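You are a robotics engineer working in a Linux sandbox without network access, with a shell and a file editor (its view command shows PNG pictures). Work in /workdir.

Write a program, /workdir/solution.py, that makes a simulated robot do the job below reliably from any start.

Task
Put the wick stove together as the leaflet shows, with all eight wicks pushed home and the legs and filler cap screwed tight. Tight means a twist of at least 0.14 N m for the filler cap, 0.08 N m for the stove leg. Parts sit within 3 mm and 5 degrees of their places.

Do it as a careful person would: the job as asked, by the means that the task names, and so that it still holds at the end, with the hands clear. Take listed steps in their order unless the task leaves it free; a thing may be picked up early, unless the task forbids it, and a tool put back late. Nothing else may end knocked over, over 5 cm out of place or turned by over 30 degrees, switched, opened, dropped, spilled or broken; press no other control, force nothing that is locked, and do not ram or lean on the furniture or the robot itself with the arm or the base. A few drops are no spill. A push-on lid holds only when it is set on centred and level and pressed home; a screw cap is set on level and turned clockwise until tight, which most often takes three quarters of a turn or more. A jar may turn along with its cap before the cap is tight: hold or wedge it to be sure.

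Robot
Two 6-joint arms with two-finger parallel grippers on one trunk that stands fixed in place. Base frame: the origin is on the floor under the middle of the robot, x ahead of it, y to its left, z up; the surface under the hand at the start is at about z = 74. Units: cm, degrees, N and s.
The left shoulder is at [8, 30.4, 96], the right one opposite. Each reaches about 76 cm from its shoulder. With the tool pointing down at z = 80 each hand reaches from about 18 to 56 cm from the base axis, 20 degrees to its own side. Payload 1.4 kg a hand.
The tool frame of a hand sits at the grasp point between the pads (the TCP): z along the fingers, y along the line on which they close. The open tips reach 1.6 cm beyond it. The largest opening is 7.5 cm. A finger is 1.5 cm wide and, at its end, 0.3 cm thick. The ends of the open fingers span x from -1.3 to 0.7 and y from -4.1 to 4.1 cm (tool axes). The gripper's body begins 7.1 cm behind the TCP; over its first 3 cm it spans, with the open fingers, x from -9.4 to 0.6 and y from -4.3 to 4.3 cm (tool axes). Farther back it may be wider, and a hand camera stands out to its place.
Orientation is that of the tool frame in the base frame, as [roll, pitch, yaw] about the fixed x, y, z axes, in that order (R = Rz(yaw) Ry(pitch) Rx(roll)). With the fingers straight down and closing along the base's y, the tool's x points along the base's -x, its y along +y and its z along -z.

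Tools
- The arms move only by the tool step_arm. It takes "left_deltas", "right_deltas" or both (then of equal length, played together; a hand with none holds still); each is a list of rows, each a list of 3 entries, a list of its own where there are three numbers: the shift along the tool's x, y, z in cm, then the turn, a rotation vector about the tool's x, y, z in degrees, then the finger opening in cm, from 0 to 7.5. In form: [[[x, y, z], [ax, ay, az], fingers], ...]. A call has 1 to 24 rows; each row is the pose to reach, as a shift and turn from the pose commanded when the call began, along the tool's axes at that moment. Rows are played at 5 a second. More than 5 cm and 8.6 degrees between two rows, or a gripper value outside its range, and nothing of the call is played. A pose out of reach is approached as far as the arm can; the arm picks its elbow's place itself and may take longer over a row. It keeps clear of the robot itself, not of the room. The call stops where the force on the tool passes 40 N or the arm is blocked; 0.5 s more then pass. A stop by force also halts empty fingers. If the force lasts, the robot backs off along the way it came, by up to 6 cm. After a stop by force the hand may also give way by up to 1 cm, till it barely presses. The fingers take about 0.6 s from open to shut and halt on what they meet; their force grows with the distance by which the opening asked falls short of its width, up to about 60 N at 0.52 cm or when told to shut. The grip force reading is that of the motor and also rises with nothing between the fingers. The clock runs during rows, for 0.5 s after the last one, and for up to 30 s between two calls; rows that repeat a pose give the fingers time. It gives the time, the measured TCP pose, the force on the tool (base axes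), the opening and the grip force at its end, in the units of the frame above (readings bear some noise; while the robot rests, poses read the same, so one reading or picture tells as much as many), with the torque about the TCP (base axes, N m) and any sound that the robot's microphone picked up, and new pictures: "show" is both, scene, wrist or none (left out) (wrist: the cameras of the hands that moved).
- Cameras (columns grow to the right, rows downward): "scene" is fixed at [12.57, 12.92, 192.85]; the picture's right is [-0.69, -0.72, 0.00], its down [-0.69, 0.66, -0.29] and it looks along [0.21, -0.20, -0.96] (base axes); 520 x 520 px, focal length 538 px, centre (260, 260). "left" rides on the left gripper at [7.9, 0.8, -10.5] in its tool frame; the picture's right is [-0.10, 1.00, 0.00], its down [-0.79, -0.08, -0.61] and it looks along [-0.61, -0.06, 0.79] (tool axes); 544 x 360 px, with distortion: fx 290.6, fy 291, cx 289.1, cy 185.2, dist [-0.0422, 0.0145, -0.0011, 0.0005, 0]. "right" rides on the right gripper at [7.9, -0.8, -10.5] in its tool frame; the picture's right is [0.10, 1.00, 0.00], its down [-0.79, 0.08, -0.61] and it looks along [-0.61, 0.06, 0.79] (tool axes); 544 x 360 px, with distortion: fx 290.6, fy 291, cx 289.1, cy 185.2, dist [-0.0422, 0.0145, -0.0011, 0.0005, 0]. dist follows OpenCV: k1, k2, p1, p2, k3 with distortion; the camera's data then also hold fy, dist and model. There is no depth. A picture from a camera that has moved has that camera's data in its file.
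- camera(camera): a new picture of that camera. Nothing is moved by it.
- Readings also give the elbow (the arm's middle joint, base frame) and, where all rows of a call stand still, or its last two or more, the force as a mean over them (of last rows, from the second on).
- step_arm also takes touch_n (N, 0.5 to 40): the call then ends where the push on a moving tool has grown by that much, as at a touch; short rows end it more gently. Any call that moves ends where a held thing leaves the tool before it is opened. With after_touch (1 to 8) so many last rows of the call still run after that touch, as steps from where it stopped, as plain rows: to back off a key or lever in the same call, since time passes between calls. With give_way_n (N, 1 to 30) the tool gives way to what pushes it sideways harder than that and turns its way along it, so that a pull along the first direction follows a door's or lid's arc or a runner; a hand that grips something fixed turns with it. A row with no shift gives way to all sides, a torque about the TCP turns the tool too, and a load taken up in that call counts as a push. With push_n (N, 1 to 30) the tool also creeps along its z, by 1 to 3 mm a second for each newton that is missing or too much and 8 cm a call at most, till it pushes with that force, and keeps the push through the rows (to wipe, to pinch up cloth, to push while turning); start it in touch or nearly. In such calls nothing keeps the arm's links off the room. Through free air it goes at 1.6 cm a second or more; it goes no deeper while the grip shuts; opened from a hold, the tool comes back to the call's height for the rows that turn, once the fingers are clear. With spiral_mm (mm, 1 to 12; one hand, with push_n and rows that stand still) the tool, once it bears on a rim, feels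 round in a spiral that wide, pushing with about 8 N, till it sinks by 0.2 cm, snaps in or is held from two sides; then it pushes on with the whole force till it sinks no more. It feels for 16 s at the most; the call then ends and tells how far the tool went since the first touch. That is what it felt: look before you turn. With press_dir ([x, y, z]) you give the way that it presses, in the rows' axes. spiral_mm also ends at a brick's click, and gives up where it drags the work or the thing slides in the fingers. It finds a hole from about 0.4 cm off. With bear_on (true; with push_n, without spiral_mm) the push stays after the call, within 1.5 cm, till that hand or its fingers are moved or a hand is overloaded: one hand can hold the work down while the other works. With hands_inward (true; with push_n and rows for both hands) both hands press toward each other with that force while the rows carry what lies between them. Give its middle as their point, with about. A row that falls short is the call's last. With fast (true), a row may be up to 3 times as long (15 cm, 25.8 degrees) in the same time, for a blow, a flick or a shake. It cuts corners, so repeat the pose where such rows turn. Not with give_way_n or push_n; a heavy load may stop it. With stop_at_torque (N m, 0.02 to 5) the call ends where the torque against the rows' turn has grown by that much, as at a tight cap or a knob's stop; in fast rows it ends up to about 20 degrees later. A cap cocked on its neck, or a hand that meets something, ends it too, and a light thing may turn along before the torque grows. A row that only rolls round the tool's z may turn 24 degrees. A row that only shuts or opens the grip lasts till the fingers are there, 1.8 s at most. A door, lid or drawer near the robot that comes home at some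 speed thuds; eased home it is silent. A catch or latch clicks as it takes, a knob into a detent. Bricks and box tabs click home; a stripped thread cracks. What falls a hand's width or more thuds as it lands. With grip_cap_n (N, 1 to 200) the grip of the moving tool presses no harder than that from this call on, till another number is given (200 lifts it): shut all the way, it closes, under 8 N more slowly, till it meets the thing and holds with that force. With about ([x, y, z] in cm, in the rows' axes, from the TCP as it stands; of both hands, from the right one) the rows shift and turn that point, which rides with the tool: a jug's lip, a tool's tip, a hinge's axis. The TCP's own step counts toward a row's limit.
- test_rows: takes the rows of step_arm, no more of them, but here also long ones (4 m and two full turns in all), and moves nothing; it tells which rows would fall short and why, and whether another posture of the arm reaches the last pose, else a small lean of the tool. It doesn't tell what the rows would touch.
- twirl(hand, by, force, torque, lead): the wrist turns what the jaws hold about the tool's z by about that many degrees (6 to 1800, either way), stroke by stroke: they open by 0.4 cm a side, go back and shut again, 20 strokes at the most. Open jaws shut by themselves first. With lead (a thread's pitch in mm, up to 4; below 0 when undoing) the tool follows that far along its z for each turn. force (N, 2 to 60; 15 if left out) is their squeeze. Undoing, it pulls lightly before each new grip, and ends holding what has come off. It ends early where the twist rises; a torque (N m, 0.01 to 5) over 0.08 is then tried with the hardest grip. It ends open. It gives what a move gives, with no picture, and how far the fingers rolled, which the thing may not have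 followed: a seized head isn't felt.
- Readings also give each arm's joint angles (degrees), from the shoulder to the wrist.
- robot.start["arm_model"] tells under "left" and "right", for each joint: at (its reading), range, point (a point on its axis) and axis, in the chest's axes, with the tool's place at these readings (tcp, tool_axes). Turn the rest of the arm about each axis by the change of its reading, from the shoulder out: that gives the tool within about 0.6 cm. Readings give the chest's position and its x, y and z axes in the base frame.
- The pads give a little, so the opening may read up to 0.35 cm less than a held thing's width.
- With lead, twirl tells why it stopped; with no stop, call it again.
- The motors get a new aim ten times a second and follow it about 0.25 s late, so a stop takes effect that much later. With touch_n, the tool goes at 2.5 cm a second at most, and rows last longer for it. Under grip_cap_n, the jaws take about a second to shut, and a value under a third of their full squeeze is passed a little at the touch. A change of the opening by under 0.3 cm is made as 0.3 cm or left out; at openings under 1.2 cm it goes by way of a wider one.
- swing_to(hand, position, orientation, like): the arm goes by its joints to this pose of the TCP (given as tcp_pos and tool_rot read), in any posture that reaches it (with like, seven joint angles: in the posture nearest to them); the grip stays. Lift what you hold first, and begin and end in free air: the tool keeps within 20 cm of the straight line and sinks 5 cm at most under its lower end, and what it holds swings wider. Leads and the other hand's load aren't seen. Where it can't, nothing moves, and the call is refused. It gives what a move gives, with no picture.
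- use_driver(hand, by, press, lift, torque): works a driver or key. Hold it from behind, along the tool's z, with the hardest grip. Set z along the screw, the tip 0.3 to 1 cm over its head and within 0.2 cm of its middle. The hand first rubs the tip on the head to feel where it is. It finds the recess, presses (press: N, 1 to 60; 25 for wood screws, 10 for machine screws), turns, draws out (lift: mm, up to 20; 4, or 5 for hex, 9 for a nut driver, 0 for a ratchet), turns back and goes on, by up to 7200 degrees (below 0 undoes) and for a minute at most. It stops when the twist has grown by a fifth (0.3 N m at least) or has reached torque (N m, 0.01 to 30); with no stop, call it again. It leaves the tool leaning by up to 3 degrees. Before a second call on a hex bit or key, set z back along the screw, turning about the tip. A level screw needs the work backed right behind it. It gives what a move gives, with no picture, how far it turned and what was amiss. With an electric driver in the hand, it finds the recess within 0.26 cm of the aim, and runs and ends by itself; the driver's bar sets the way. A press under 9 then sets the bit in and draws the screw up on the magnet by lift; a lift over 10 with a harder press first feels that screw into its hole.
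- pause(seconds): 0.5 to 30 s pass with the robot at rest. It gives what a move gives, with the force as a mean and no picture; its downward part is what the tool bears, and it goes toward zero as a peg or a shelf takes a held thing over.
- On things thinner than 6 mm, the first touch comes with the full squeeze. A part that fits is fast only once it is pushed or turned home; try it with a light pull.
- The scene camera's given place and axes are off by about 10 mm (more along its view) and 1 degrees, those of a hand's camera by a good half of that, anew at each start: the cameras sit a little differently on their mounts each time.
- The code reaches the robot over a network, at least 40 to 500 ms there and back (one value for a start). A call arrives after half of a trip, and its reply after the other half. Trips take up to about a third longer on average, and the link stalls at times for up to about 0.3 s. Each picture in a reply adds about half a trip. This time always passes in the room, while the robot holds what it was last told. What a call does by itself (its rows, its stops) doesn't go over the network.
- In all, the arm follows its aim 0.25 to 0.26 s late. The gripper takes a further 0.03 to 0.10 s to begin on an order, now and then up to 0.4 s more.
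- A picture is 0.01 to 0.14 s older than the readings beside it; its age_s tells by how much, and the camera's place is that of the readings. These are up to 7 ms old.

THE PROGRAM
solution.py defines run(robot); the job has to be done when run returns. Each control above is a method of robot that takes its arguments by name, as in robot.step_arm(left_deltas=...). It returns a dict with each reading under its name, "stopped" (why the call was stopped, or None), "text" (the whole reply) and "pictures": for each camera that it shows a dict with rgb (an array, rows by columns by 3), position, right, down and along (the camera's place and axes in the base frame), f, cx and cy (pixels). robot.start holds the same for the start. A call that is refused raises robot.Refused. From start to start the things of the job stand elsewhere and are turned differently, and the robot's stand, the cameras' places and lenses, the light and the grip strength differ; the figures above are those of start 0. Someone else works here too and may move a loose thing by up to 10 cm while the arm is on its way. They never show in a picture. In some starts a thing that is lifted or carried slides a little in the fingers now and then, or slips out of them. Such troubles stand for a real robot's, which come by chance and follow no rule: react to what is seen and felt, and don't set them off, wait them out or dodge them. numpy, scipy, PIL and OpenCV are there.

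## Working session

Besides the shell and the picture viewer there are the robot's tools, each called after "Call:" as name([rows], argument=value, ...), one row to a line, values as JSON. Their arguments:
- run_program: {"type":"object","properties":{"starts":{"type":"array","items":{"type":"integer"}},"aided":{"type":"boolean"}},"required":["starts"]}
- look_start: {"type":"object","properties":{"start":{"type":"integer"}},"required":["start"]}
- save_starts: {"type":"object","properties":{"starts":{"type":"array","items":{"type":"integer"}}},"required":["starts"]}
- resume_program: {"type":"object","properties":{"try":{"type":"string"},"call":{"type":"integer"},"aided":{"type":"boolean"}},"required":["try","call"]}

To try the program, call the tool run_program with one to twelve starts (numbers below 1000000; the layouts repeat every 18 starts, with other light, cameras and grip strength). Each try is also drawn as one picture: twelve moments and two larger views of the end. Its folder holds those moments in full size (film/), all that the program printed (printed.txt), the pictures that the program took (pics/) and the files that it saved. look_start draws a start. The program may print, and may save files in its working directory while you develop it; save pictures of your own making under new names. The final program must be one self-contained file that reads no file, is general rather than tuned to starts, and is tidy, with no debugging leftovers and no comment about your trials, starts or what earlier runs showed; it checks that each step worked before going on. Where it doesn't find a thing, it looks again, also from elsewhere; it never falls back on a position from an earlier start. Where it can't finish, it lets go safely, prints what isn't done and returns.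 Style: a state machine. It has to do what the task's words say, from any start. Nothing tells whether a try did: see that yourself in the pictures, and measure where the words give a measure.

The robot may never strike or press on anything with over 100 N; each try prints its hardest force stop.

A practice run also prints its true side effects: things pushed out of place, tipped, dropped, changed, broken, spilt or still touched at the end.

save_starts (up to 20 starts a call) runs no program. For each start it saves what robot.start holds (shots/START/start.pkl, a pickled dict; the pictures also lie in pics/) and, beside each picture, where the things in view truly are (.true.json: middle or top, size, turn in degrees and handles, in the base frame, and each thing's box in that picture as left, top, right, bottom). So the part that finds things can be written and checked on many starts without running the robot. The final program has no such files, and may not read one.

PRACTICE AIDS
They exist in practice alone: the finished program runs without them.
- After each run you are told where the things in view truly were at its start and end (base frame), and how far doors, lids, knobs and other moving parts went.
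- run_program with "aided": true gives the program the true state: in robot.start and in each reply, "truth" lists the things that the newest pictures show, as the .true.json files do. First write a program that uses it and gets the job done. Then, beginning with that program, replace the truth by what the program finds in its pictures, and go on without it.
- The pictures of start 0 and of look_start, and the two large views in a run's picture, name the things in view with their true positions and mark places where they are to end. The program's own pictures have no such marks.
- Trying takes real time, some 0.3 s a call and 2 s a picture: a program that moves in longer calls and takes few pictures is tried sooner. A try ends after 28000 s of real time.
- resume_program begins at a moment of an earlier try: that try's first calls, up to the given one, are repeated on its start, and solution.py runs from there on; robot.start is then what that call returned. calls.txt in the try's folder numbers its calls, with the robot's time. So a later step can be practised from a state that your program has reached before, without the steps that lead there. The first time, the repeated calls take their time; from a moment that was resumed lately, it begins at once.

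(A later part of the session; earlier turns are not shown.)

Call:
run_program(starts=[216,217,218,219,220,221,222,223])

```text
start 216: the program ran to its end; ended at 2117 s after 1100 calls; force stops 0; side effects: none; picture: runs/043_start216/film.png
truly, at the start (base frame, cm): stove tank middle [42.3, 2.2, 79.0], turned -92.0 degrees; cotton wick middle [25.5, -13.7, 80.2], turned -90.0 degrees; cotton wick middle [25.5, -17.2, 80.2], turned -90.0 degrees; cotton wick middle [25.5, -20.7, 80.2], turned -90.0 degrees; cotton wick middle [25.5, -24.2, 80.2], turned -90.0 degrees; cotton wick middle [25.5, -27.7, 80.2], turned -90.0 degrees; cotton wick middle [25.5, -31.2, 80.2], turned -90.0 degrees; cotton wick middle [25.5, -34.7, 80.2], turned -90.0 degrees; cotton wick middle [25.5, -38.2, 80.2], turned -90.0 degrees; narrow pierced sleeve middle [23.5, -0.7, 77.5], turned 111.0 degrees; flame spreader middle [34.5, -24.0, 76.3], turned -90.0 degrees; wide pierced sleeve middle [46.6, -20.2, 79.9], turned -171.0 degrees; burner casing middle [53.5, -41.6, 80.9], turned -56.0 degrees; top ring middle [43.0, 27.7, 77.0], turned -93.0 degrees; pan rest middle [21.0, -20.2, 75.5], turned -42.0 degrees; pan rest middle [21.3, -38.6, 75.5], turned -71.0 degrees
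truly, at the end (base frame, cm): stove tank middle [42.2, 2.2, 79.0], turned -93.0 degrees; narrow pierced sleeve middle [42.1, 2.2, 84.9], turned 51.0 degrees; flame spreader middle [42.1, 2.1, 89.0], turned -62.0 degrees; wide pierced sleeve middle [42.3, 2.2, 85.3], turned -143.0 degrees; burner casing middle [42.2, 2.2, 85.7], turned -8.0 degrees; top ring middle [42.2, 2.1, 93.1], turned 27.0 degrees; pan rest middle [46.1, -5.3, 94.1], turned -63.0 degrees; pan rest middle [46.8, 9.2, 94.1], turned -123.0 degrees; pan rest middle [33.9, 2.5, 94.1], turned -3.0 degrees; filler cap middle [34.3, 2.6, 80.4], turned 122.0 degrees; stove leg middle [50.8, 1.8, 86.5], turned -15.0 degrees; stove leg middle [38.2, 9.8, 86.5], turned -76.0 degrees; stove leg middle [37.5, -5.0, 86.5], turned 20.0 degrees; napkin middle [35.6, -57.9, 75.5], its own corners [[38.2, -55.4, 74.0], [42.6, -61.4, 75.9], [36.8, -71.0, 74.1], [24.5, -48.9, 74.1]], 38% lying open; ring board middle [37.7, 27.5, 75.2], turned -90.0 degrees; wick board middle [39.5, -26.0, 76.2], turned -90.0 degrees
fetch: the left arm was held up
The stove is put together.

start 217: the program ran to its end; ended at 1766 s after 906 calls; force stops 0; side effects: none; picture: runs/043_start217/film.png
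truly, at the start (base frame, cm): stove tank middle [47.5, 8.9, 79.0], turned -85.0 degrees; cotton wick middle [35.5, -8.7, 80.2], turned -90.0 degrees; cotton wick middle [35.5, -12.2, 80.2], turned -90.0 degrees; cotton wick middle [35.5, -15.7, 80.2], turned -90.0 degrees; cotton wick middle [35.5, -19.2, 80.2], turned -90.0 degrees; cotton wick middle [35.5, -22.7, 80.2], turned -90.0 degrees; cotton wick middle [35.5, -26.2, 80.2], turned -90.0 degrees; cotton wick middle [35.5, -29.7, 80.2], turned -90.0 degrees; cotton wick middle [35.5, -33.2, 80.2], turned -90.0 degrees; narrow pierced sleeve middle [44.5, -10.0, 78.5], turned -90.0 degrees; flame spreader middle [44.5, -19.0, 76.3], turned -90.0 degrees; wide pierced sleeve middle [55.4, -11.3, 79.9], turned 148.0 degrees; burner casing middle [62.9, -35.1, 80.9], turned -132.0 degrees; top ring middle [54.5, 35.5, 77.0], turned -90.0 degrees; pan rest middle [62.4, -0.6, 75.5], turned 69.0 degrees; pan rest middle [61.7, -21.4, 76.5], turned 19.0 degrees
truly, at the end (base frame, cm): stove tank middle [47.5, 9.0, 79.0], turned -85.0 degrees; narrow pierced sleeve middle [47.6, 9.0, 84.9], turned -83.0 degrees; flame spreader middle [47.6, 9.0, 89.0], turned -72.0 degrees; wide pierced sleeve middle [47.5, 9.1, 85.3], turned 154.0 degrees; burner casing middle [47.5, 9.0, 85.7], turned -78.0 degrees; top ring middle [47.5, 8.9, 93.1], turned -85.0 degrees; pan rest middle [39.1, 8.1, 94.1], turned 5.0 degrees; pan rest middle [52.4, 2.1, 94.1], turned -55.0 degrees; pan rest middle [51.1, 16.5, 94.1], turned 65.0 degrees; filler cap middle [39.6, 8.3, 80.4], turned 135.0 degrees; stove leg middle [43.9, 1.2, 86.5], turned 20.0 degrees; stove leg middle [56.1, 9.8, 86.5], turned 23.0 degrees; napkin middle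 [45.7, -52.9, 75.5], its own corners [[48.2, -50.4, 74.0], [52.6, -56.4, 75.9], [46.9, -66.0, 74.1], [34.5, -43.9, 74.1]], 38% lying open; ring board middle [49.5, 35.5, 75.2], turned -90.0 degrees; red tray middle [47.5, -77.0, 76.0], turned -90.0 degrees
The stove is put together.

start 218: the program ran to its end; ended at 2602 s after 1259 calls; force stops 0; side effects: none; picture: runs/043_start218/film.png
truly, at the start (base frame, cm): stove tank middle [39.8, 8.9, 79.0], turned -99.0 degrees; cotton wick middle [30.1, -10.7, 80.2], turned -89.0 degrees; cotton wick middle [30.2, -14.2, 80.2], turned -89.0 degrees; cotton wick middle [30.2, -17.7, 80.2], turned -89.0 degrees; cotton wick middle [30.3, -21.1, 80.2], turned -89.0 degrees; cotton wick middle [30.4, -24.6, 80.2], turned -89.0 degrees; cotton wick middle [30.4, -28.1, 80.2], turned -89.0 degrees; cotton wick middle [30.5, -31.6, 80.2], turned -89.0 degrees; cotton wick middle [30.6, -35.1, 80.2], turned -89.0 degrees; narrow pierced sleeve middle [35.6, -12.2, 78.5], turned -62.0 degrees; flame spreader middle [39.3, -20.7, 76.3], turned -89.0 degrees; wide pierced sleeve middle [50.4, -15.0, 79.9], turned 100.0 degrees; burner casing middle [53.5, -29.4, 81.2], turned -89.0 degrees; top ring middle [49.5, 35.5, 77.0], turned -90.0 degrees; pan rest middle [26.5, -11.7, 75.5], turned -65.0 degrees; pan rest middle [62.9, -21.4, 74.4], turned -80.0 degrees
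truly, at the end (base frame, cm): stove tank middle [39.8, 9.2, 79.0], turned -104.0 degrees; narrow pierced sleeve middle [39.9, 9.2, 84.9], turned -60.0 degrees; flame spreader middle [40.0, 9.1, 89.0], turned -58.0 degrees; wide pierced sleeve middle [39.8, 9.2, 85.3], turned 117.0 degrees; burner casing middle [39.9, 9.2, 85.7], turned -22.0 degrees; top ring middle [39.9, 9.2, 93.1], turned -104.0 degrees; pan rest middle [31.7, 11.2, 94.1], turned -14.0 degrees; pan rest middle [42.1, 1.1, 94.1], turned -75.0 degrees; pan rest middle [45.7, 15.2, 94.1], turned 45.0 degrees; filler cap middle [32.2, 11.1, 80.4], turned 109.0 degrees; stove leg middle [48.2, 7.1, 86.5], turned -11.0 degrees; stove leg middle [37.5, 17.5, 86.5], turned 62.0 degrees; stove leg middle [33.8, 3.0, 86.5], turned 32.0 degrees; napkin middle [40.7, -52.9, 75.5], its own corners [[43.2, -50.4, 74.0], [47.6, -56.4, 75.9], [41.9, -66.0, 74.1], [29.5, -43.9, 74.1]], 38% lying open; ring board middle [44.5, 35.5, 75.2], turned -90.0 degrees; red tray middle [42.5, -77.0, 76.0], turned -90.0 degrees
insert: the narrow sleeve does not go in
pick_up: the pan rest cannot be gripped that way
stop_over: the pan rest slipped out of the fingers
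pick_up: the pan rest cannot be gripped that way
pick_up: the pan rest cannot be gripped that way
pick_up: the pan rest cannot be gripped that way
pick_up: the pan rest cannot be gripped that way
pick_up: the fingers missed the pan rest
The stove is put together.

start 219: the program ran to its end; ended at 1880 s after 982 calls; force stops 0; side effects: none; picture: runs/043_start219/film.png
truly, at the start (base frame, cm): stove tank middle [48.8, 4.1, 79.0], turned -89.0 degrees; cotton wick middle [35.5, -13.8, 80.2], turned -90.0 degrees; cotton wick middle [35.5, -17.3, 80.2], turned -90.0 degrees; cotton wick middle [35.5, -20.8, 80.2], turned -90.0 degrees; cotton wick middle [35.5, -24.3, 80.2], turned -90.0 degrees; cotton wick middle [35.5, -27.8, 80.2], turned -90.0 degrees; cotton wick middle [35.5, -31.3, 80.2], turned -90.0 degrees; cotton wick middle [35.5, -34.8, 80.2], turned -90.0 degrees; cotton wick middle [35.5, -38.3, 80.2], turned -90.0 degrees; narrow pierced sleeve middle [44.1, -11.7, 78.5], turned -105.0 degrees; flame spreader middle [44.5, -24.0, 76.3], turned -90.0 degrees; wide pierced sleeve middle [58.0, -17.5, 79.9], turned -90.0 degrees; burner casing middle [56.7, -39.1, 81.2], turned -40.0 degrees; top ring middle [52.6, 29.7, 77.0], turned -92.0 degrees; pan rest middle [34.9, -42.7, 75.5], turned 148.0 degrees; pan rest middle [35.9, -6.9, 74.4], turned -129.0 degrees
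truly, at the end (base frame, cm): stove tank middle [48.8, 4.2, 79.0], turned -90.0 degrees; cotton wick middle [51.9, 5.5, 81.2], turned -46.0 degrees; narrow pierced sleeve middle [48.8, 4.1, 84.9], turned -116.0 degrees; flame spreader middle [48.8, 4.1, 89.0], turned -49.0 degrees; wide pierced sleeve middle [48.8, 4.3, 85.3], turned -64.0 degrees; burner casing middle [48.8, 4.1, 85.7], turned -4.0 degrees; top ring middle [48.8, 4.2, 93.1], turned -90.0 degrees; pan rest middle [53.0, 11.5, 94.1], turned -120.0 degrees; pan rest middle [53.1, -3.1, 94.1], turned 119.0 degrees; pan rest middle [40.4, 4.1, 94.1], turned 180.0 degrees; filler cap middle [40.9, 4.2, 80.4], turned -75.0 degrees; stove leg middle [44.4, 11.6, 86.5], turned 29.0 degrees; stove leg middle [57.4, 4.3, 86.5], turned 31.0 degrees; stove leg middle [44.5, -3.3, 86.5], turned 61.0 degrees; napkin middle [45.6, -57.9, 75.5], its own corners [[48.2, -55.4, 74.0], [52.6, -61.4, 75.9], [46.8, -71.0, 74.1], [34.5, -48.9, 74.1]], 38% lying open; ring board middle [47.6, 29.8, 75.2], turned -92.0 degrees
pick_up: the pan rest cannot be gripped that way
pick_up: the right arm was held up
The stove is put together.

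start 220: the program ran to its end; ended at 2559 s after 1312 calls; force stops 0; side effects: none; picture: runs/043_start220/film.png
truly, at the start (base frame, cm): stove tank middle [41.6, 13.4, 79.0], turned -86.0 degrees; cotton wick middle [25.5, -3.7, 80.2], turned -90.0 degrees; cotton wick middle [25.5, -7.2, 80.2], turned -90.0 degrees; cotton wick middle [25.5, -10.7, 80.2], turned -90.0 degrees; cotton wick middle [25.5, -14.2, 80.2], turned -90.0 degrees; cotton wick middle [25.5, -17.7, 80.2], turned -90.0 degrees; cotton wick middle [25.5, -21.2, 80.2], turned -90.0 degrees; cotton wick middle [25.5, -28.2, 80.2], turned -90.0 degrees; narrow pierced sleeve middle [31.7, -3.6, 78.5], turned -117.0 degrees; flame spreader middle [34.5, -14.0, 76.3], turned -90.0 degrees; wide pierced sleeve middle [51.3, -11.0, 79.9], turned 87.0 degrees; burner casing middle [57.0, -28.3, 80.9], turned 122.0 degrees; top ring middle [42.7, 41.8, 77.0], turned -92.0 degrees; pan rest middle [35.9, -33.8, 75.5], turned -12.0 degrees; pan rest middle [21.1, -19.8, 75.5], turned 14.0 degrees; pan rest middle [37.2, -4.0, 76.5], turned -86.0 degrees
truly, at the end (base frame, cm): stove tank middle [41.6, 13.3, 79.0], turned -85.0 degrees; narrow pierced sleeve middle [41.6, 13.2, 84.9], turned -109.0 degrees; flame spreader middle [41.6, 13.2, 89.0], turned -55.0 degrees; wide pierced sleeve middle [41.6, 13.2, 85.3], turned 88.0 degrees; burner casing middle [41.6, 13.3, 85.7], turned 178.0 degrees; top ring middle [41.6, 13.3, 93.1], turned 155.0 degrees; pan rest middle [46.4, 6.4, 94.1], turned -55.0 degrees; pan rest middle [33.3, 11.2, 93.7], turned 5.0 degrees; pan rest middle [45.1, 20.9, 94.1], turned -115.0 degrees; filler cap middle [33.7, 12.6, 80.4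], turned 146.0 degrees; stove leg middle [37.9, 5.5, 86.5], turned 5.0 degrees; stove leg middle [50.2, 14.0, 86.5], turned -10.0 degrees; stove leg middle [36.7, 20.3, 86.5], turned 46.0 degrees; napkin middle [35.7, -47.9, 75.5], its own corners [[38.2, -45.4, 74.0], [42.6, -51.4, 75.9], [36.9, -61.0, 74.1], [24.5, -38.9, 74.1]], 38% lying open; ring board middle [37.7, 41.9, 75.2], turned -92.0 degrees; red tray middle [37.5, -72.0, 76.0], turned -90.0 degrees
inspect: the pan rest does not sit right
pick_up: the fingers missed the pan rest
pick_up: the fingers missed the pan rest
pick_up: the fingers missed the pan rest
recover: no pan rest is to be found
fetch: no pan rest is to be found
fetch: no pan rest is to be found
Not fitted: pan rest

start 221: the program ran to its end; ended at 1806 s after 1019 calls; force stops 1, the hardest at 40 N; side effects: none; picture: runs/043_start221/film.png
truly, at the start (base frame, cm): stove tank middle [40.9, 19.4, 79.0], turned -87.0 degrees; cotton wick middle [30.5, 1.3, 80.2], turned -90.0 degrees; cotton wick middle [30.5, -2.2, 80.2], turned -90.0 degrees; cotton wick middle [30.5, -5.7, 80.2], turned -90.0 degrees; cotton wick middle [30.5, -9.2, 80.2], turned -90.0 degrees; cotton wick middle [30.5, -12.7, 80.2], turned -90.0 degrees; cotton wick middle [30.5, -16.2, 80.2], turned -90.0 degrees; cotton wick middle [30.5, -19.7, 80.2], turned -90.0 degrees; cotton wick middle [30.5, -23.2, 80.2], turned -90.0 degrees; narrow pierced sleeve middle [37.1, 3.4, 78.5], turned -72.0 degrees; flame spreader middle [39.5, -9.0, 76.3], turned -90.0 degrees; wide pierced sleeve middle [50.7, -6.8, 79.9], turned -8.0 degrees; burner casing middle [57.6, -23.0, 81.1], turned 178.0 degrees; top ring middle [49.5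, 45.5, 77.0], turned -90.0 degrees; pan rest middle [26.1, -7.7, 75.5], turned -30.0 degrees; pan rest middle [60.4, -10.5, 76.5], turned -29.0 degrees
truly, at the end (base frame, cm): stove tank middle [40.8, 19.5, 79.0], turned -87.0 degrees; cotton wick middle [43.8, 21.0, 81.2], turned -57.0 degrees; cotton wick middle [37.8, 18.1, 81.2], turned -72.0 degrees; narrow pierced sleeve middle [40.8, 19.6, 84.9], turned -39.0 degrees; flame spreader middle [40.8, 19.7, 89.0], turned -58.0 degrees; wide pierced sleeve middle [40.7, 19.6, 85.3], turned 13.0 degrees; burner casing middle [40.7, 19.6, 85.7], turned -119.0 degrees; top ring middle [40.8, 19.5, 93.1], turned -87.0 degrees; pan rest middle [32.4, 19.1, 94.1], turned -178.0 degrees; pan rest middle [45.3, 12.4, 94.1], turned -56.0 degrees; pan rest middle [44.6, 27.0, 94.1], turned 63.0 degrees; filler cap middle [32.9, 19.1, 80.4], turned 167.0 degrees; stove leg middle [36.9, 11.9, 86.5], turned 18.0 degrees; stove leg middle [36.2, 26.7, 86.5], turned 62.0 degrees; stove leg middle [49.4, 19.9, 86.5], turned 4.0 degrees; napkin middle [40.7, -42.9, 75.5], its own corners [[43.2, -40.4, 74.0], [47.6, -46.4, 75.9], [41.9, -56.0, 74.1], [29.5, -33.9, 74.1]], 38% lying open
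pick_up: the left arm was held up
The stove is put together.

start 222: the program ran to its end; ended at 1854 s after 887 calls; force stops 0; side effects: none; picture: runs/043_start222/film.png
truly, at the start (base frame, cm): stove tank middle [45.9, 8.7, 79.0], turned -82.0 degrees; cotton wick middle [35.5, -8.7, 80.2], turned -90.0 degrees; cotton wick middle [35.5, -12.2, 80.2], turned -90.0 degrees; cotton wick middle [35.5, -15.7, 80.2], turned -90.0 degrees; cotton wick middle [35.5, -19.2, 80.2], turned -90.0 degrees; cotton wick middle [35.5, -22.7, 80.2], turned -90.0 degrees; cotton wick middle [35.5, -26.2, 80.2], turned -90.0 degrees; cotton wick middle [35.5, -29.7, 80.2], turned -90.0 degrees; cotton wick middle [35.5, -33.2, 80.2], turned -90.0 degrees; narrow pierced sleeve middle [53.5, -7.5, 78.5], turned -177.0 degrees; flame spreader middle [44.5, -19.0, 76.3], turned -90.0 degrees; wide pierced sleeve middle [55.7, -18.1, 79.9], turned 9.0 degrees; burner casing middle [62.3, -35.2, 81.0], turned 36.0 degrees; top ring middle [53.0, 35.6, 77.0], turned -90.0 degrees; pan rest middle [49.3, -37.8, 75.5], turned 67.0 degrees; pan rest middle [31.7, -32.3, 75.5], turned -114.0 degrees
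truly, at the end (base frame, cm): stove tank middle [45.6, 8.8, 79.0], turned -82.0 degrees; flame spreader middle [45.6, 8.8, 89.0], turned -66.0 degrees; wide pierced sleeve middle [45.7, 8.8, 85.3], turned 39.0 degrees; burner casing middle [45.6, 8.9, 85.7], turned 96.0 degrees; top ring middle [45.6, 8.8, 93.1], turned -82.0 degrees; pan rest middle [50.7, 2.2, 94.1], turned 127.0 degrees; pan rest middle [37.2, 7.7, 94.1], turned 9.0 degrees; pan rest middle [48.8, 16.6, 94.1], turned -112.0 degrees; filler cap middle [37.8, 7.7, 80.4], turned -48.0 degrees; stove leg middle [42.4, 0.8, 86.5], turned 23.0 degrees; stove leg middle [54.1, 10.0, 86.5], turned 24.0 degrees; stove leg middle [40.3, 15.6, 86.5], turned 68.0 degrees; napkin middle [45.6, -52.9, 75.5], its own corners [[48.2, -50.4, 74.0], [52.6, -56.4, 75.9], [46.8, -66.0, 74.1], [34.5, -43.9, 74.1]], 38% lying open; ring board middle [48.0, 35.5, 75.2], turned -90.0 degrees
The stove is put together.

start 223: the program ran to its end; ended at 2099 s after 964 calls; force stops 0; side effects: none; picture: runs/043_start223/film.png
truly, at the start (base frame, cm): stove tank middle [49.2, 9.1, 79.0], turned -83.0 degrees; cotton wick middle [35.5, -8.7, 80.2], turned -90.0 degrees; cotton wick middle [35.5, -12.2, 80.2], turned -90.0 degrees; cotton wick middle [35.5, -15.7, 80.2], turned -90.0 degrees; cotton wick middle [35.5, -19.2, 80.2], turned -90.0 degrees; cotton wick middle [35.5, -22.7, 80.2], turned -90.0 degrees; cotton wick middle [35.5, -26.2, 80.2], turned -90.0 degrees; cotton wick middle [35.5, -29.7, 80.2], turned -90.0 degrees; cotton wick middle [35.5, -33.2, 80.2], turned -90.0 degrees; narrow pierced sleeve middle [47.2, -7.4, 78.5], turned 8.0 degrees; flame spreader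 middle [44.5, -19.0, 76.3], turned -90.0 degrees; wide pierced sleeve middle [58.7, -18.8, 79.9], turned -167.0 degrees; burner casing middle [59.1, -32.7, 81.2], turned 177.0 degrees; top ring middle [53.6, 35.8, 77.0], turned -88.0 degrees; pan rest middle [45.8, -37.9, 75.5], turned -81.0 degrees; pan rest middle [37.3, -39.1, 75.5], turned -173.0 degrees
truly, at the end (base frame, cm): stove tank middle [49.1, 9.3, 79.0], turned -84.0 degrees; flame spreader middle [49.2, 9.3, 89.0], turned -69.0 degrees; wide pierced sleeve middle [49.2, 9.3, 85.3], turned -126.0 degrees; burner casing middle [49.1, 9.3, 85.7], turned -125.0 degrees; top ring middle [49.2, 9.3, 93.1], turned -84.0 degrees; pan rest middle [52.6, 17.1, 94.1], turned -114.0 degrees; pan rest middle [40.8, 8.4, 94.1], turned 6.0 degrees; filler cap middle [41.3, 8.4, 80.4], turned 168.0 degrees; stove leg middle [44.0, 16.2, 86.5], turned 51.0 degrees; stove leg middle [57.7, 10.3, 86.5], turned 21.0 degrees; stove leg middle [45.7, 1.4, 86.5], turned 49.0 degrees; napkin middle [45.7, -52.9, 75.5], its own corners [[48.2, -50.4, 74.0], [52.6, -56.4, 75.9], [46.9, -66.0, 74.1], [34.5, -43.9, 74.1]], 38% lying open; ring board middle [48.6, 35.7, 75.2], turned -88.0 degrees; red tray middle [47.5, -77.0, 76.0], turned -90.0 degrees
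The stove is put together.
```

```bash
cd /workdir && ls runs 2>/dev/null | tail -5; ls; ls -d */043* 2>/dev/null
```

```text
043_start219
043_start220
043_start221
043_start222
043_start223
bak
dev
pics
runs
shots
solution.py
src
start0
runs/043_start216
runs/043_start217
runs/043_start218
runs/043_start219
runs/043_start220
runs/043_start221
runs/043_start222
runs/043_start223
```

```bash
cd /workdir && ls runs/043_start223 runs/043_start223/film; ls runs/043_start223/pics | tail -8; cat runs/043_start223/printed.txt; echo ------; cat runs/043_start220/printed.txt; cmp solution.py bak/src_run043/solution.py 2>&1; ls bak/src_run043
```

```text
runs/043_start223:
calls.txt
film
film.png
pics
printed.txt
solution.py

runs/043_start223/film:
00_0s.png
01_53s.png
02_92s.png
03_199s.png
04_320s.png
05_503s.png
06_694s.png
07_957s.png
08_1186s.png
09_1463s.png
10_1717s.png
11_2099s.png
981_right.json
981_right.png
988_right.json
988_right.png
997_right.json
997_right.png
999_right.json
999_right.png
The stove is put together.
------
inspect: the pan rest does not sit right
pick_up: the fingers missed the pan rest
pick_up: the fingers missed the pan rest
pick_up: the fingers missed the pan rest
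recover: no pan rest is to be found
fetch: no pan rest is to be found
fetch: no pan rest is to be found
Not fitted: pan rest
cmp: bak/src_run043/solution.py: No such file or directory
10_geometry.py
20_vision.py
25_parts.py
30_hands.py
35_room.py
40_looking.py
50_handling.py
60_assembly.py
```

View /workdir/runs/043_start223/film.png

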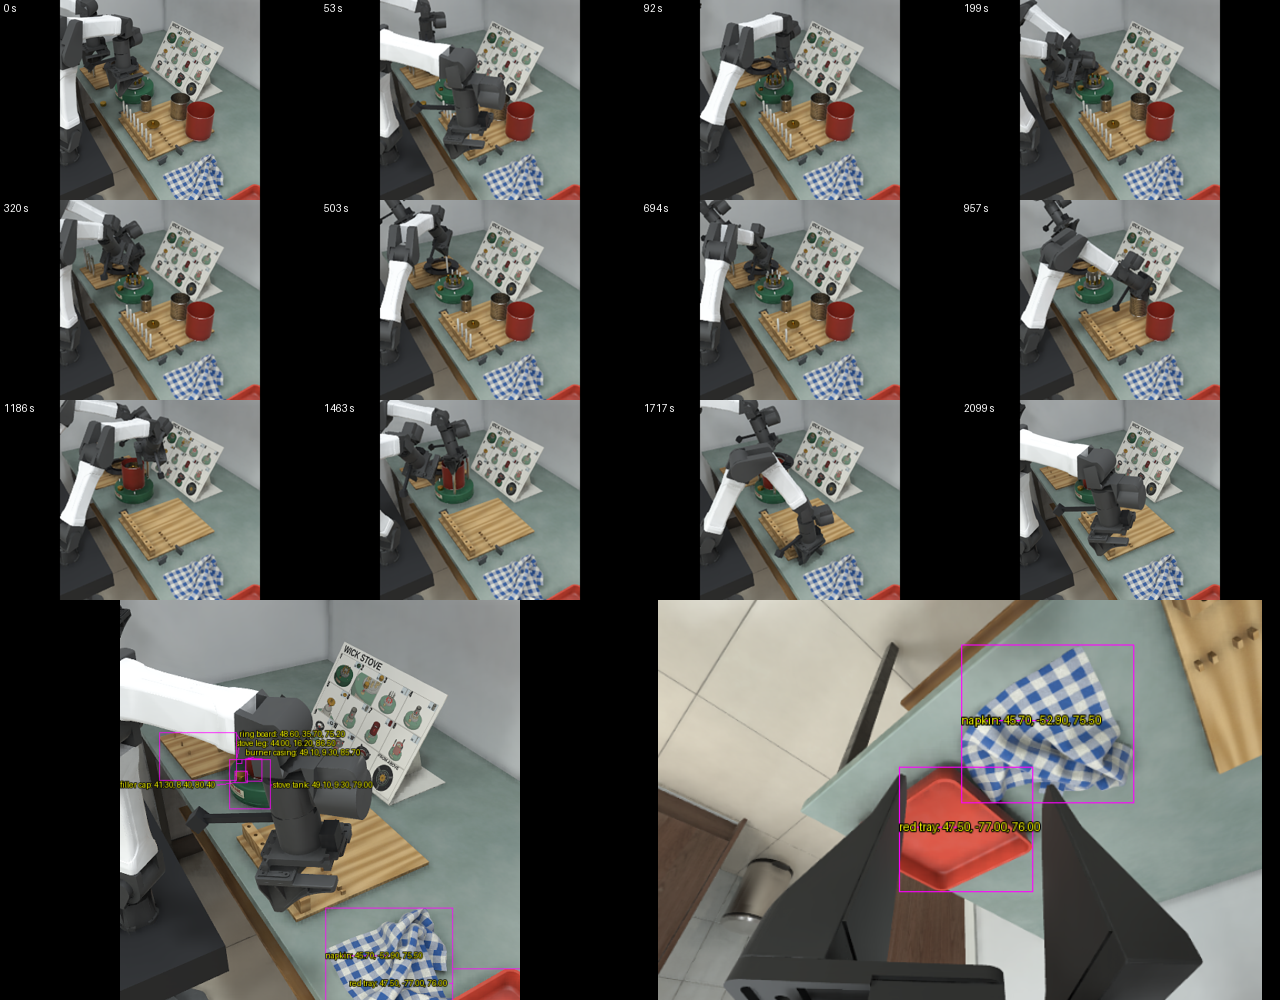

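View /workdir/runs/043_start220/film.png

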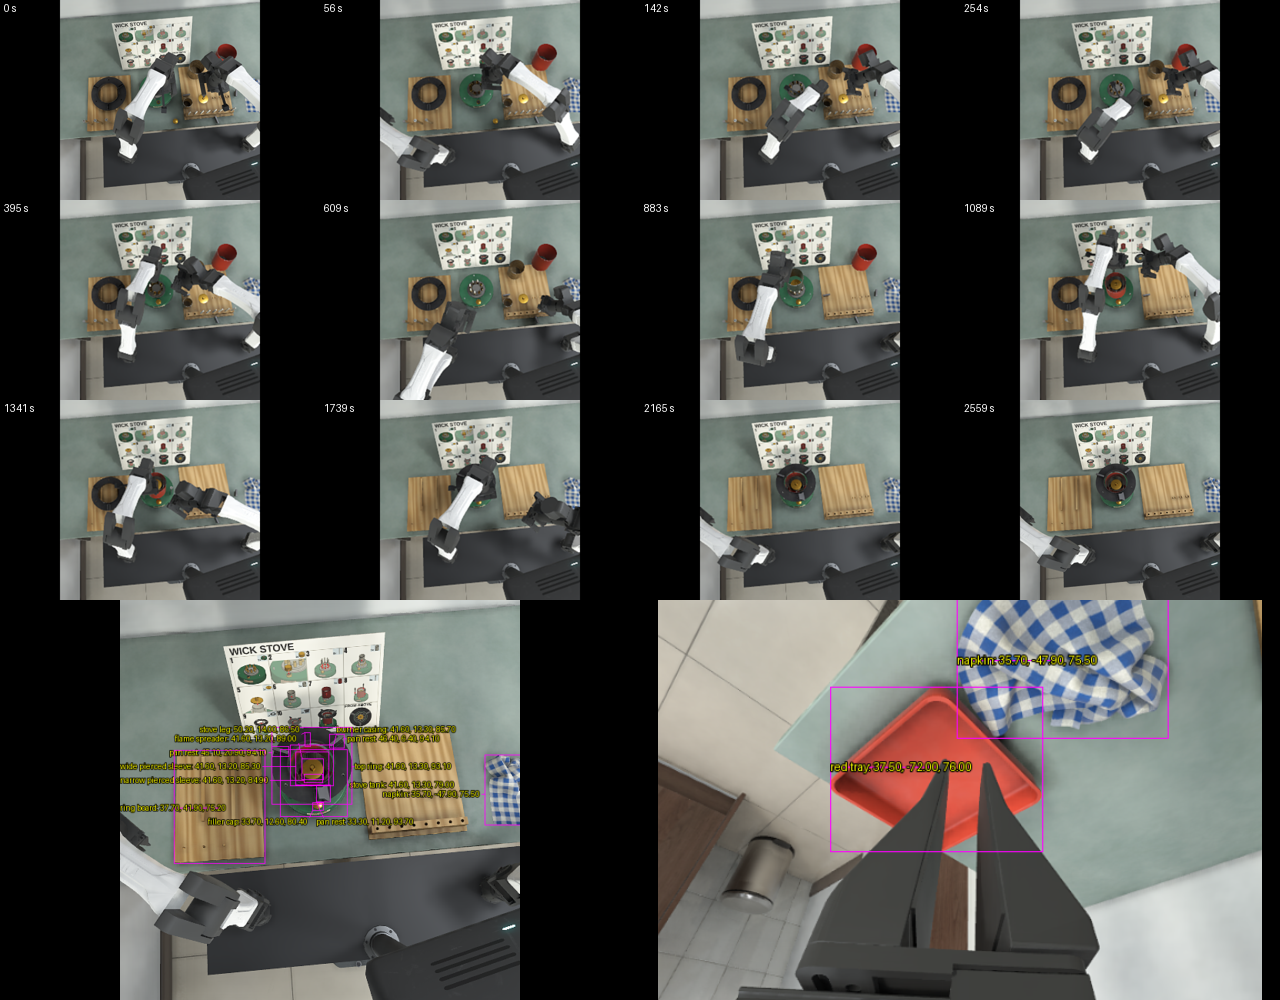

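```bash
cd /workdir && cmp solution.py runs/043_start223/solution.py && echo same; wc -l solution.py; wc -l runs/043_start220/calls.txt; tail -n 260 runs/043_start220/calls.txt | cut -c1-150 | head -150
```

```text
same
2692 solution.py
1312 runs/043_start220/calls.txt
1053 1894.4 s step_arm
1054 1894.5 s camera
1055 1910.8 s step_arm
1056 1910.9 s camera
1057 1916.0 s step_arm
1058 1921.7 s step_arm
1059 1921.8 s camera
1060 1924.2 s step_arm
1061 1924.3 s camera
1062 1926.5 s step_arm
1063 1926.6 s camera
1064 1928.2 s step_arm
1065 1928.4 s camera
1066 1930.7 s step_arm
1067 1931.9 s step_arm
1068 1932.8 s step_arm
1069 1934.0 s step_arm
1070 1935.3 s step_arm
1071 1935.4 s camera
1072 1939.2 s step_arm
1073 1939.3 s camera
1074 1945.4 s step_arm
1075 1946.7 s step_arm
1076 1946.8 s camera
1077 1949.4 s step_arm
1078 1949.5 s camera
1079 1951.6 s step_arm
1080 1951.7 s camera
1081 1954.8 s step_arm
1082 1954.9 s camera
1083 1957.1 s step_arm
1084 1957.2 s camera
1085 1959.0 s step_arm
1086 1959.1 s camera
1087 1968.2 s step_arm
1088 1968.3 s camera
1089 1974.0 s step_arm
1090 1974.2 s camera
1091 1976.9 s step_arm
1092 1977.0 s camera
1093 1980.2 s step_arm
1094 1980.3 s camera
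1095 1989.6 s step_arm
1096 1989.8 s camera
1097 1995.8 s step_arm
1098 1996.0 s camera
1099 1998.0 s step_arm
1100 1998.2 s camera
1101 2000.3 s step_arm
1102 2000.4 s camera
1103 2002.9 s step_arm
1104 2004.8 s step_arm
1105 2006.0 s step_arm
1106 2006.8 s step_arm
1107 2008.1 s step_arm
1108 2009.3 s step_arm
1109 2009.5 s camera
1110 2014.5 s step_arm
1111 2014.6 s camera
1112 2020.2 s step_arm
1113 2021.5 s step_arm
1114 2021.6 s camera
1115 2025.7 s step_arm
1116 2025.8 s camera
1117 2027.6 s step_arm
1118 2027.8 s camera
1119 2030.0 s step_arm
1120 2030.1 s camera
1121 2033.5 s step_arm
1122 2033.7 s camera
1123 2035.9 s step_arm
1124 2036.0 s camera
1125 2040.5 s step_arm
1126 2040.7 s camera
1127 2044.4 s step_arm
1128 2044.5 s camera
1129 2046.3 s step_arm
1130 2046.5 s camera
1131 2049.1 s step_arm
1132 2049.2 s camera
1133 2051.0 s step_arm
1134 2051.2 s camera
1135 2056.6 s step_arm
1136 2056.8 s camera
1137 2070.9 s step_arm
1138 2071.1 s camera
1139 2088.5 s step_arm
1140 2089.8 s step_arm
1141 2089.9 s camera
1142 2094.3 s step_arm
1143 2094.4 s camera
1144 2096.4 s step_arm
1145 2096.6 s camera
1146 2098.6 s step_arm
1147 2098.7 s camera
1148 2101.1 s step_arm
1149 2101.2 s camera
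1150 2105.1 s step_arm
1151 2105.2 s camera
1152 2119.3 s step_arm
1153 2120.6 s step_arm
1154 2120.7 s camera
1155 2124.0 s step_arm
1156 2124.2 s camera
1157 2126.4 s step_arm
1158 2126.5 s camera
1159 2128.3 s step_arm
1160 2128.5 s camera
1161 2131.9 s step_arm
1162 2132.0 s camera
1163 2134.8 s step_arm
1164 2135.0 s camera
1165 2164.9 s step_arm
1166 2165.7 s step_arm
1167 2165.9 s camera
1168 2168.7 s step_arm
1169 2168.8 s camera
1170 2170.8 s step_arm
1171 2170.9 s camera
1172 2172.7 s step_arm
1173 2172.8 s camera
1174 2174.9 s step_arm
1175 2175.0 s camera
1176 2178.8 s step_arm
1177 2178.9 s camera
1178 2198.7 s step_arm
1179 2199.5 s step_arm
1180 2199.7 s camera
1181 2204.5 s step_arm
1182 2204.6 s camera
1183 2206.6 s step_arm
1184 2206.8 s camera
1185 2210.7 s step_arm
1186 2210.8 s camera
1187 2213.2 s step_arm
1188 2213.4 s camera
1189 2215.4 s step_arm
1190 2215.5 s camera
1191 2217.8 s step_arm
1192 2218.0 s camera
1193 2220.4 s step_arm
1194 2220.6 s camera
1195 2222.6 s step_arm
1196 2222.7 s camera
1197 2224.7 s step_arm
1198 2224.9 s camera
1199 2227.5 s step_arm
1200 2227.7 s camera
1201 2231.7 s step_arm
1202 2231.8 s camera
```

```bash
cd /workdir && cat dev/around.py; python3 dev/around.py 043_start220 33.3 11.8 94 880 1075 5 40; cp /tmp/a.png /tmp/a220.png; wc -l runs/043_start223/calls.txt; python3 dev/around.py 043_start223 49.1 9.3 93 1040 1200 13 60; cp /tmp/a.png /tmp/a223.png
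```

```text
"""around.py run x y z first last [half_cm] [maxdist] : crops of a run's pictures round a point -> /tmp/a.png"""
import sys,json,glob,os,re
import numpy as np,cv2
run=sys.argv[1];P=np.array(list(map(float,sys.argv[2:5])));a,b=int(sys.argv[5]),int(sys.argv[6])
half=float(sys.argv[7]) if len(sys.argv)>7 else 6; far=float(sys.argv[8]) if len(sys.argv)>8 else 60
tiles=[]
for f in sorted(glob.glob(f'/workdir/runs/{run}/pics/*.json'),key=lambda f:int(os.path.basename(f).split('_')[0])):
    n=int(os.path.basename(f).split('_')[0])
    if not a<=n<=b or 'true' in f: continue
    c=json.load(open(f)); d=P-np.array(c['position']); z=d@np.array(c['along'])
    if z<3 or np.linalg.norm(d)>far: continue
    u=c['cx']+c['f']*(d@np.array(c['right']))/z; v=c['cy']+c['f']*(d@np.array(c['down']))/z
    if not(0<u<544 and 0<v<360): continue
    im=cv2.imread(f[:-5]+'.png'); r=half*c['f']/z; s=110/r
    t=cv2.warpAffine(im,np.array([[s,0,110-s*u],[0,s,110-s*v]]),(220,220),flags=cv2.INTER_CUBIC)
    cv2.putText(t,f"{n}{os.path.basename(f).split('_')[1][0]} {np.linalg.norm(d):.0f}",(2,12),0,.45,(0,255,255),1); tiles.append(t)
print(len(tiles)); tiles=tiles[:24]
while len(tiles)%6: tiles.append(0*tiles[0])
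cv2.imwrite(os.environ.get('OUT','/tmp/a.png'),np.vstack([np.hstack(tiles[i:i+6]) for i in range(0,len(tiles),6)]))
39
964 runs/043_start223/calls.txt
0Traceback (most recent call last):
  File "/workdir/dev/around.py", line 19, in <module>
    cv2.imwrite(os.environ.get('OUT','/tmp/a.png'),np.vstack([np.hstack(tiles[i:i+6]) for i in range(0,len(tiles),6)]))
                                                   ~~~~~~~~~^^^^^^^^^^^^^^^^^^^^^^^^^^^^^^^^^^^^^^^^^^^^^^^^^^^^^^^^^^
    return _nx.concatenate(arrs, 0, dtype=dtype, casting=casting)
           ~~~~~~~~~~~~~~~^^^^^^^^^^^^^^^^^^^^^^^^^^^^^^^^^^^^^^^
ValueError: need at least one array to concatenate
```

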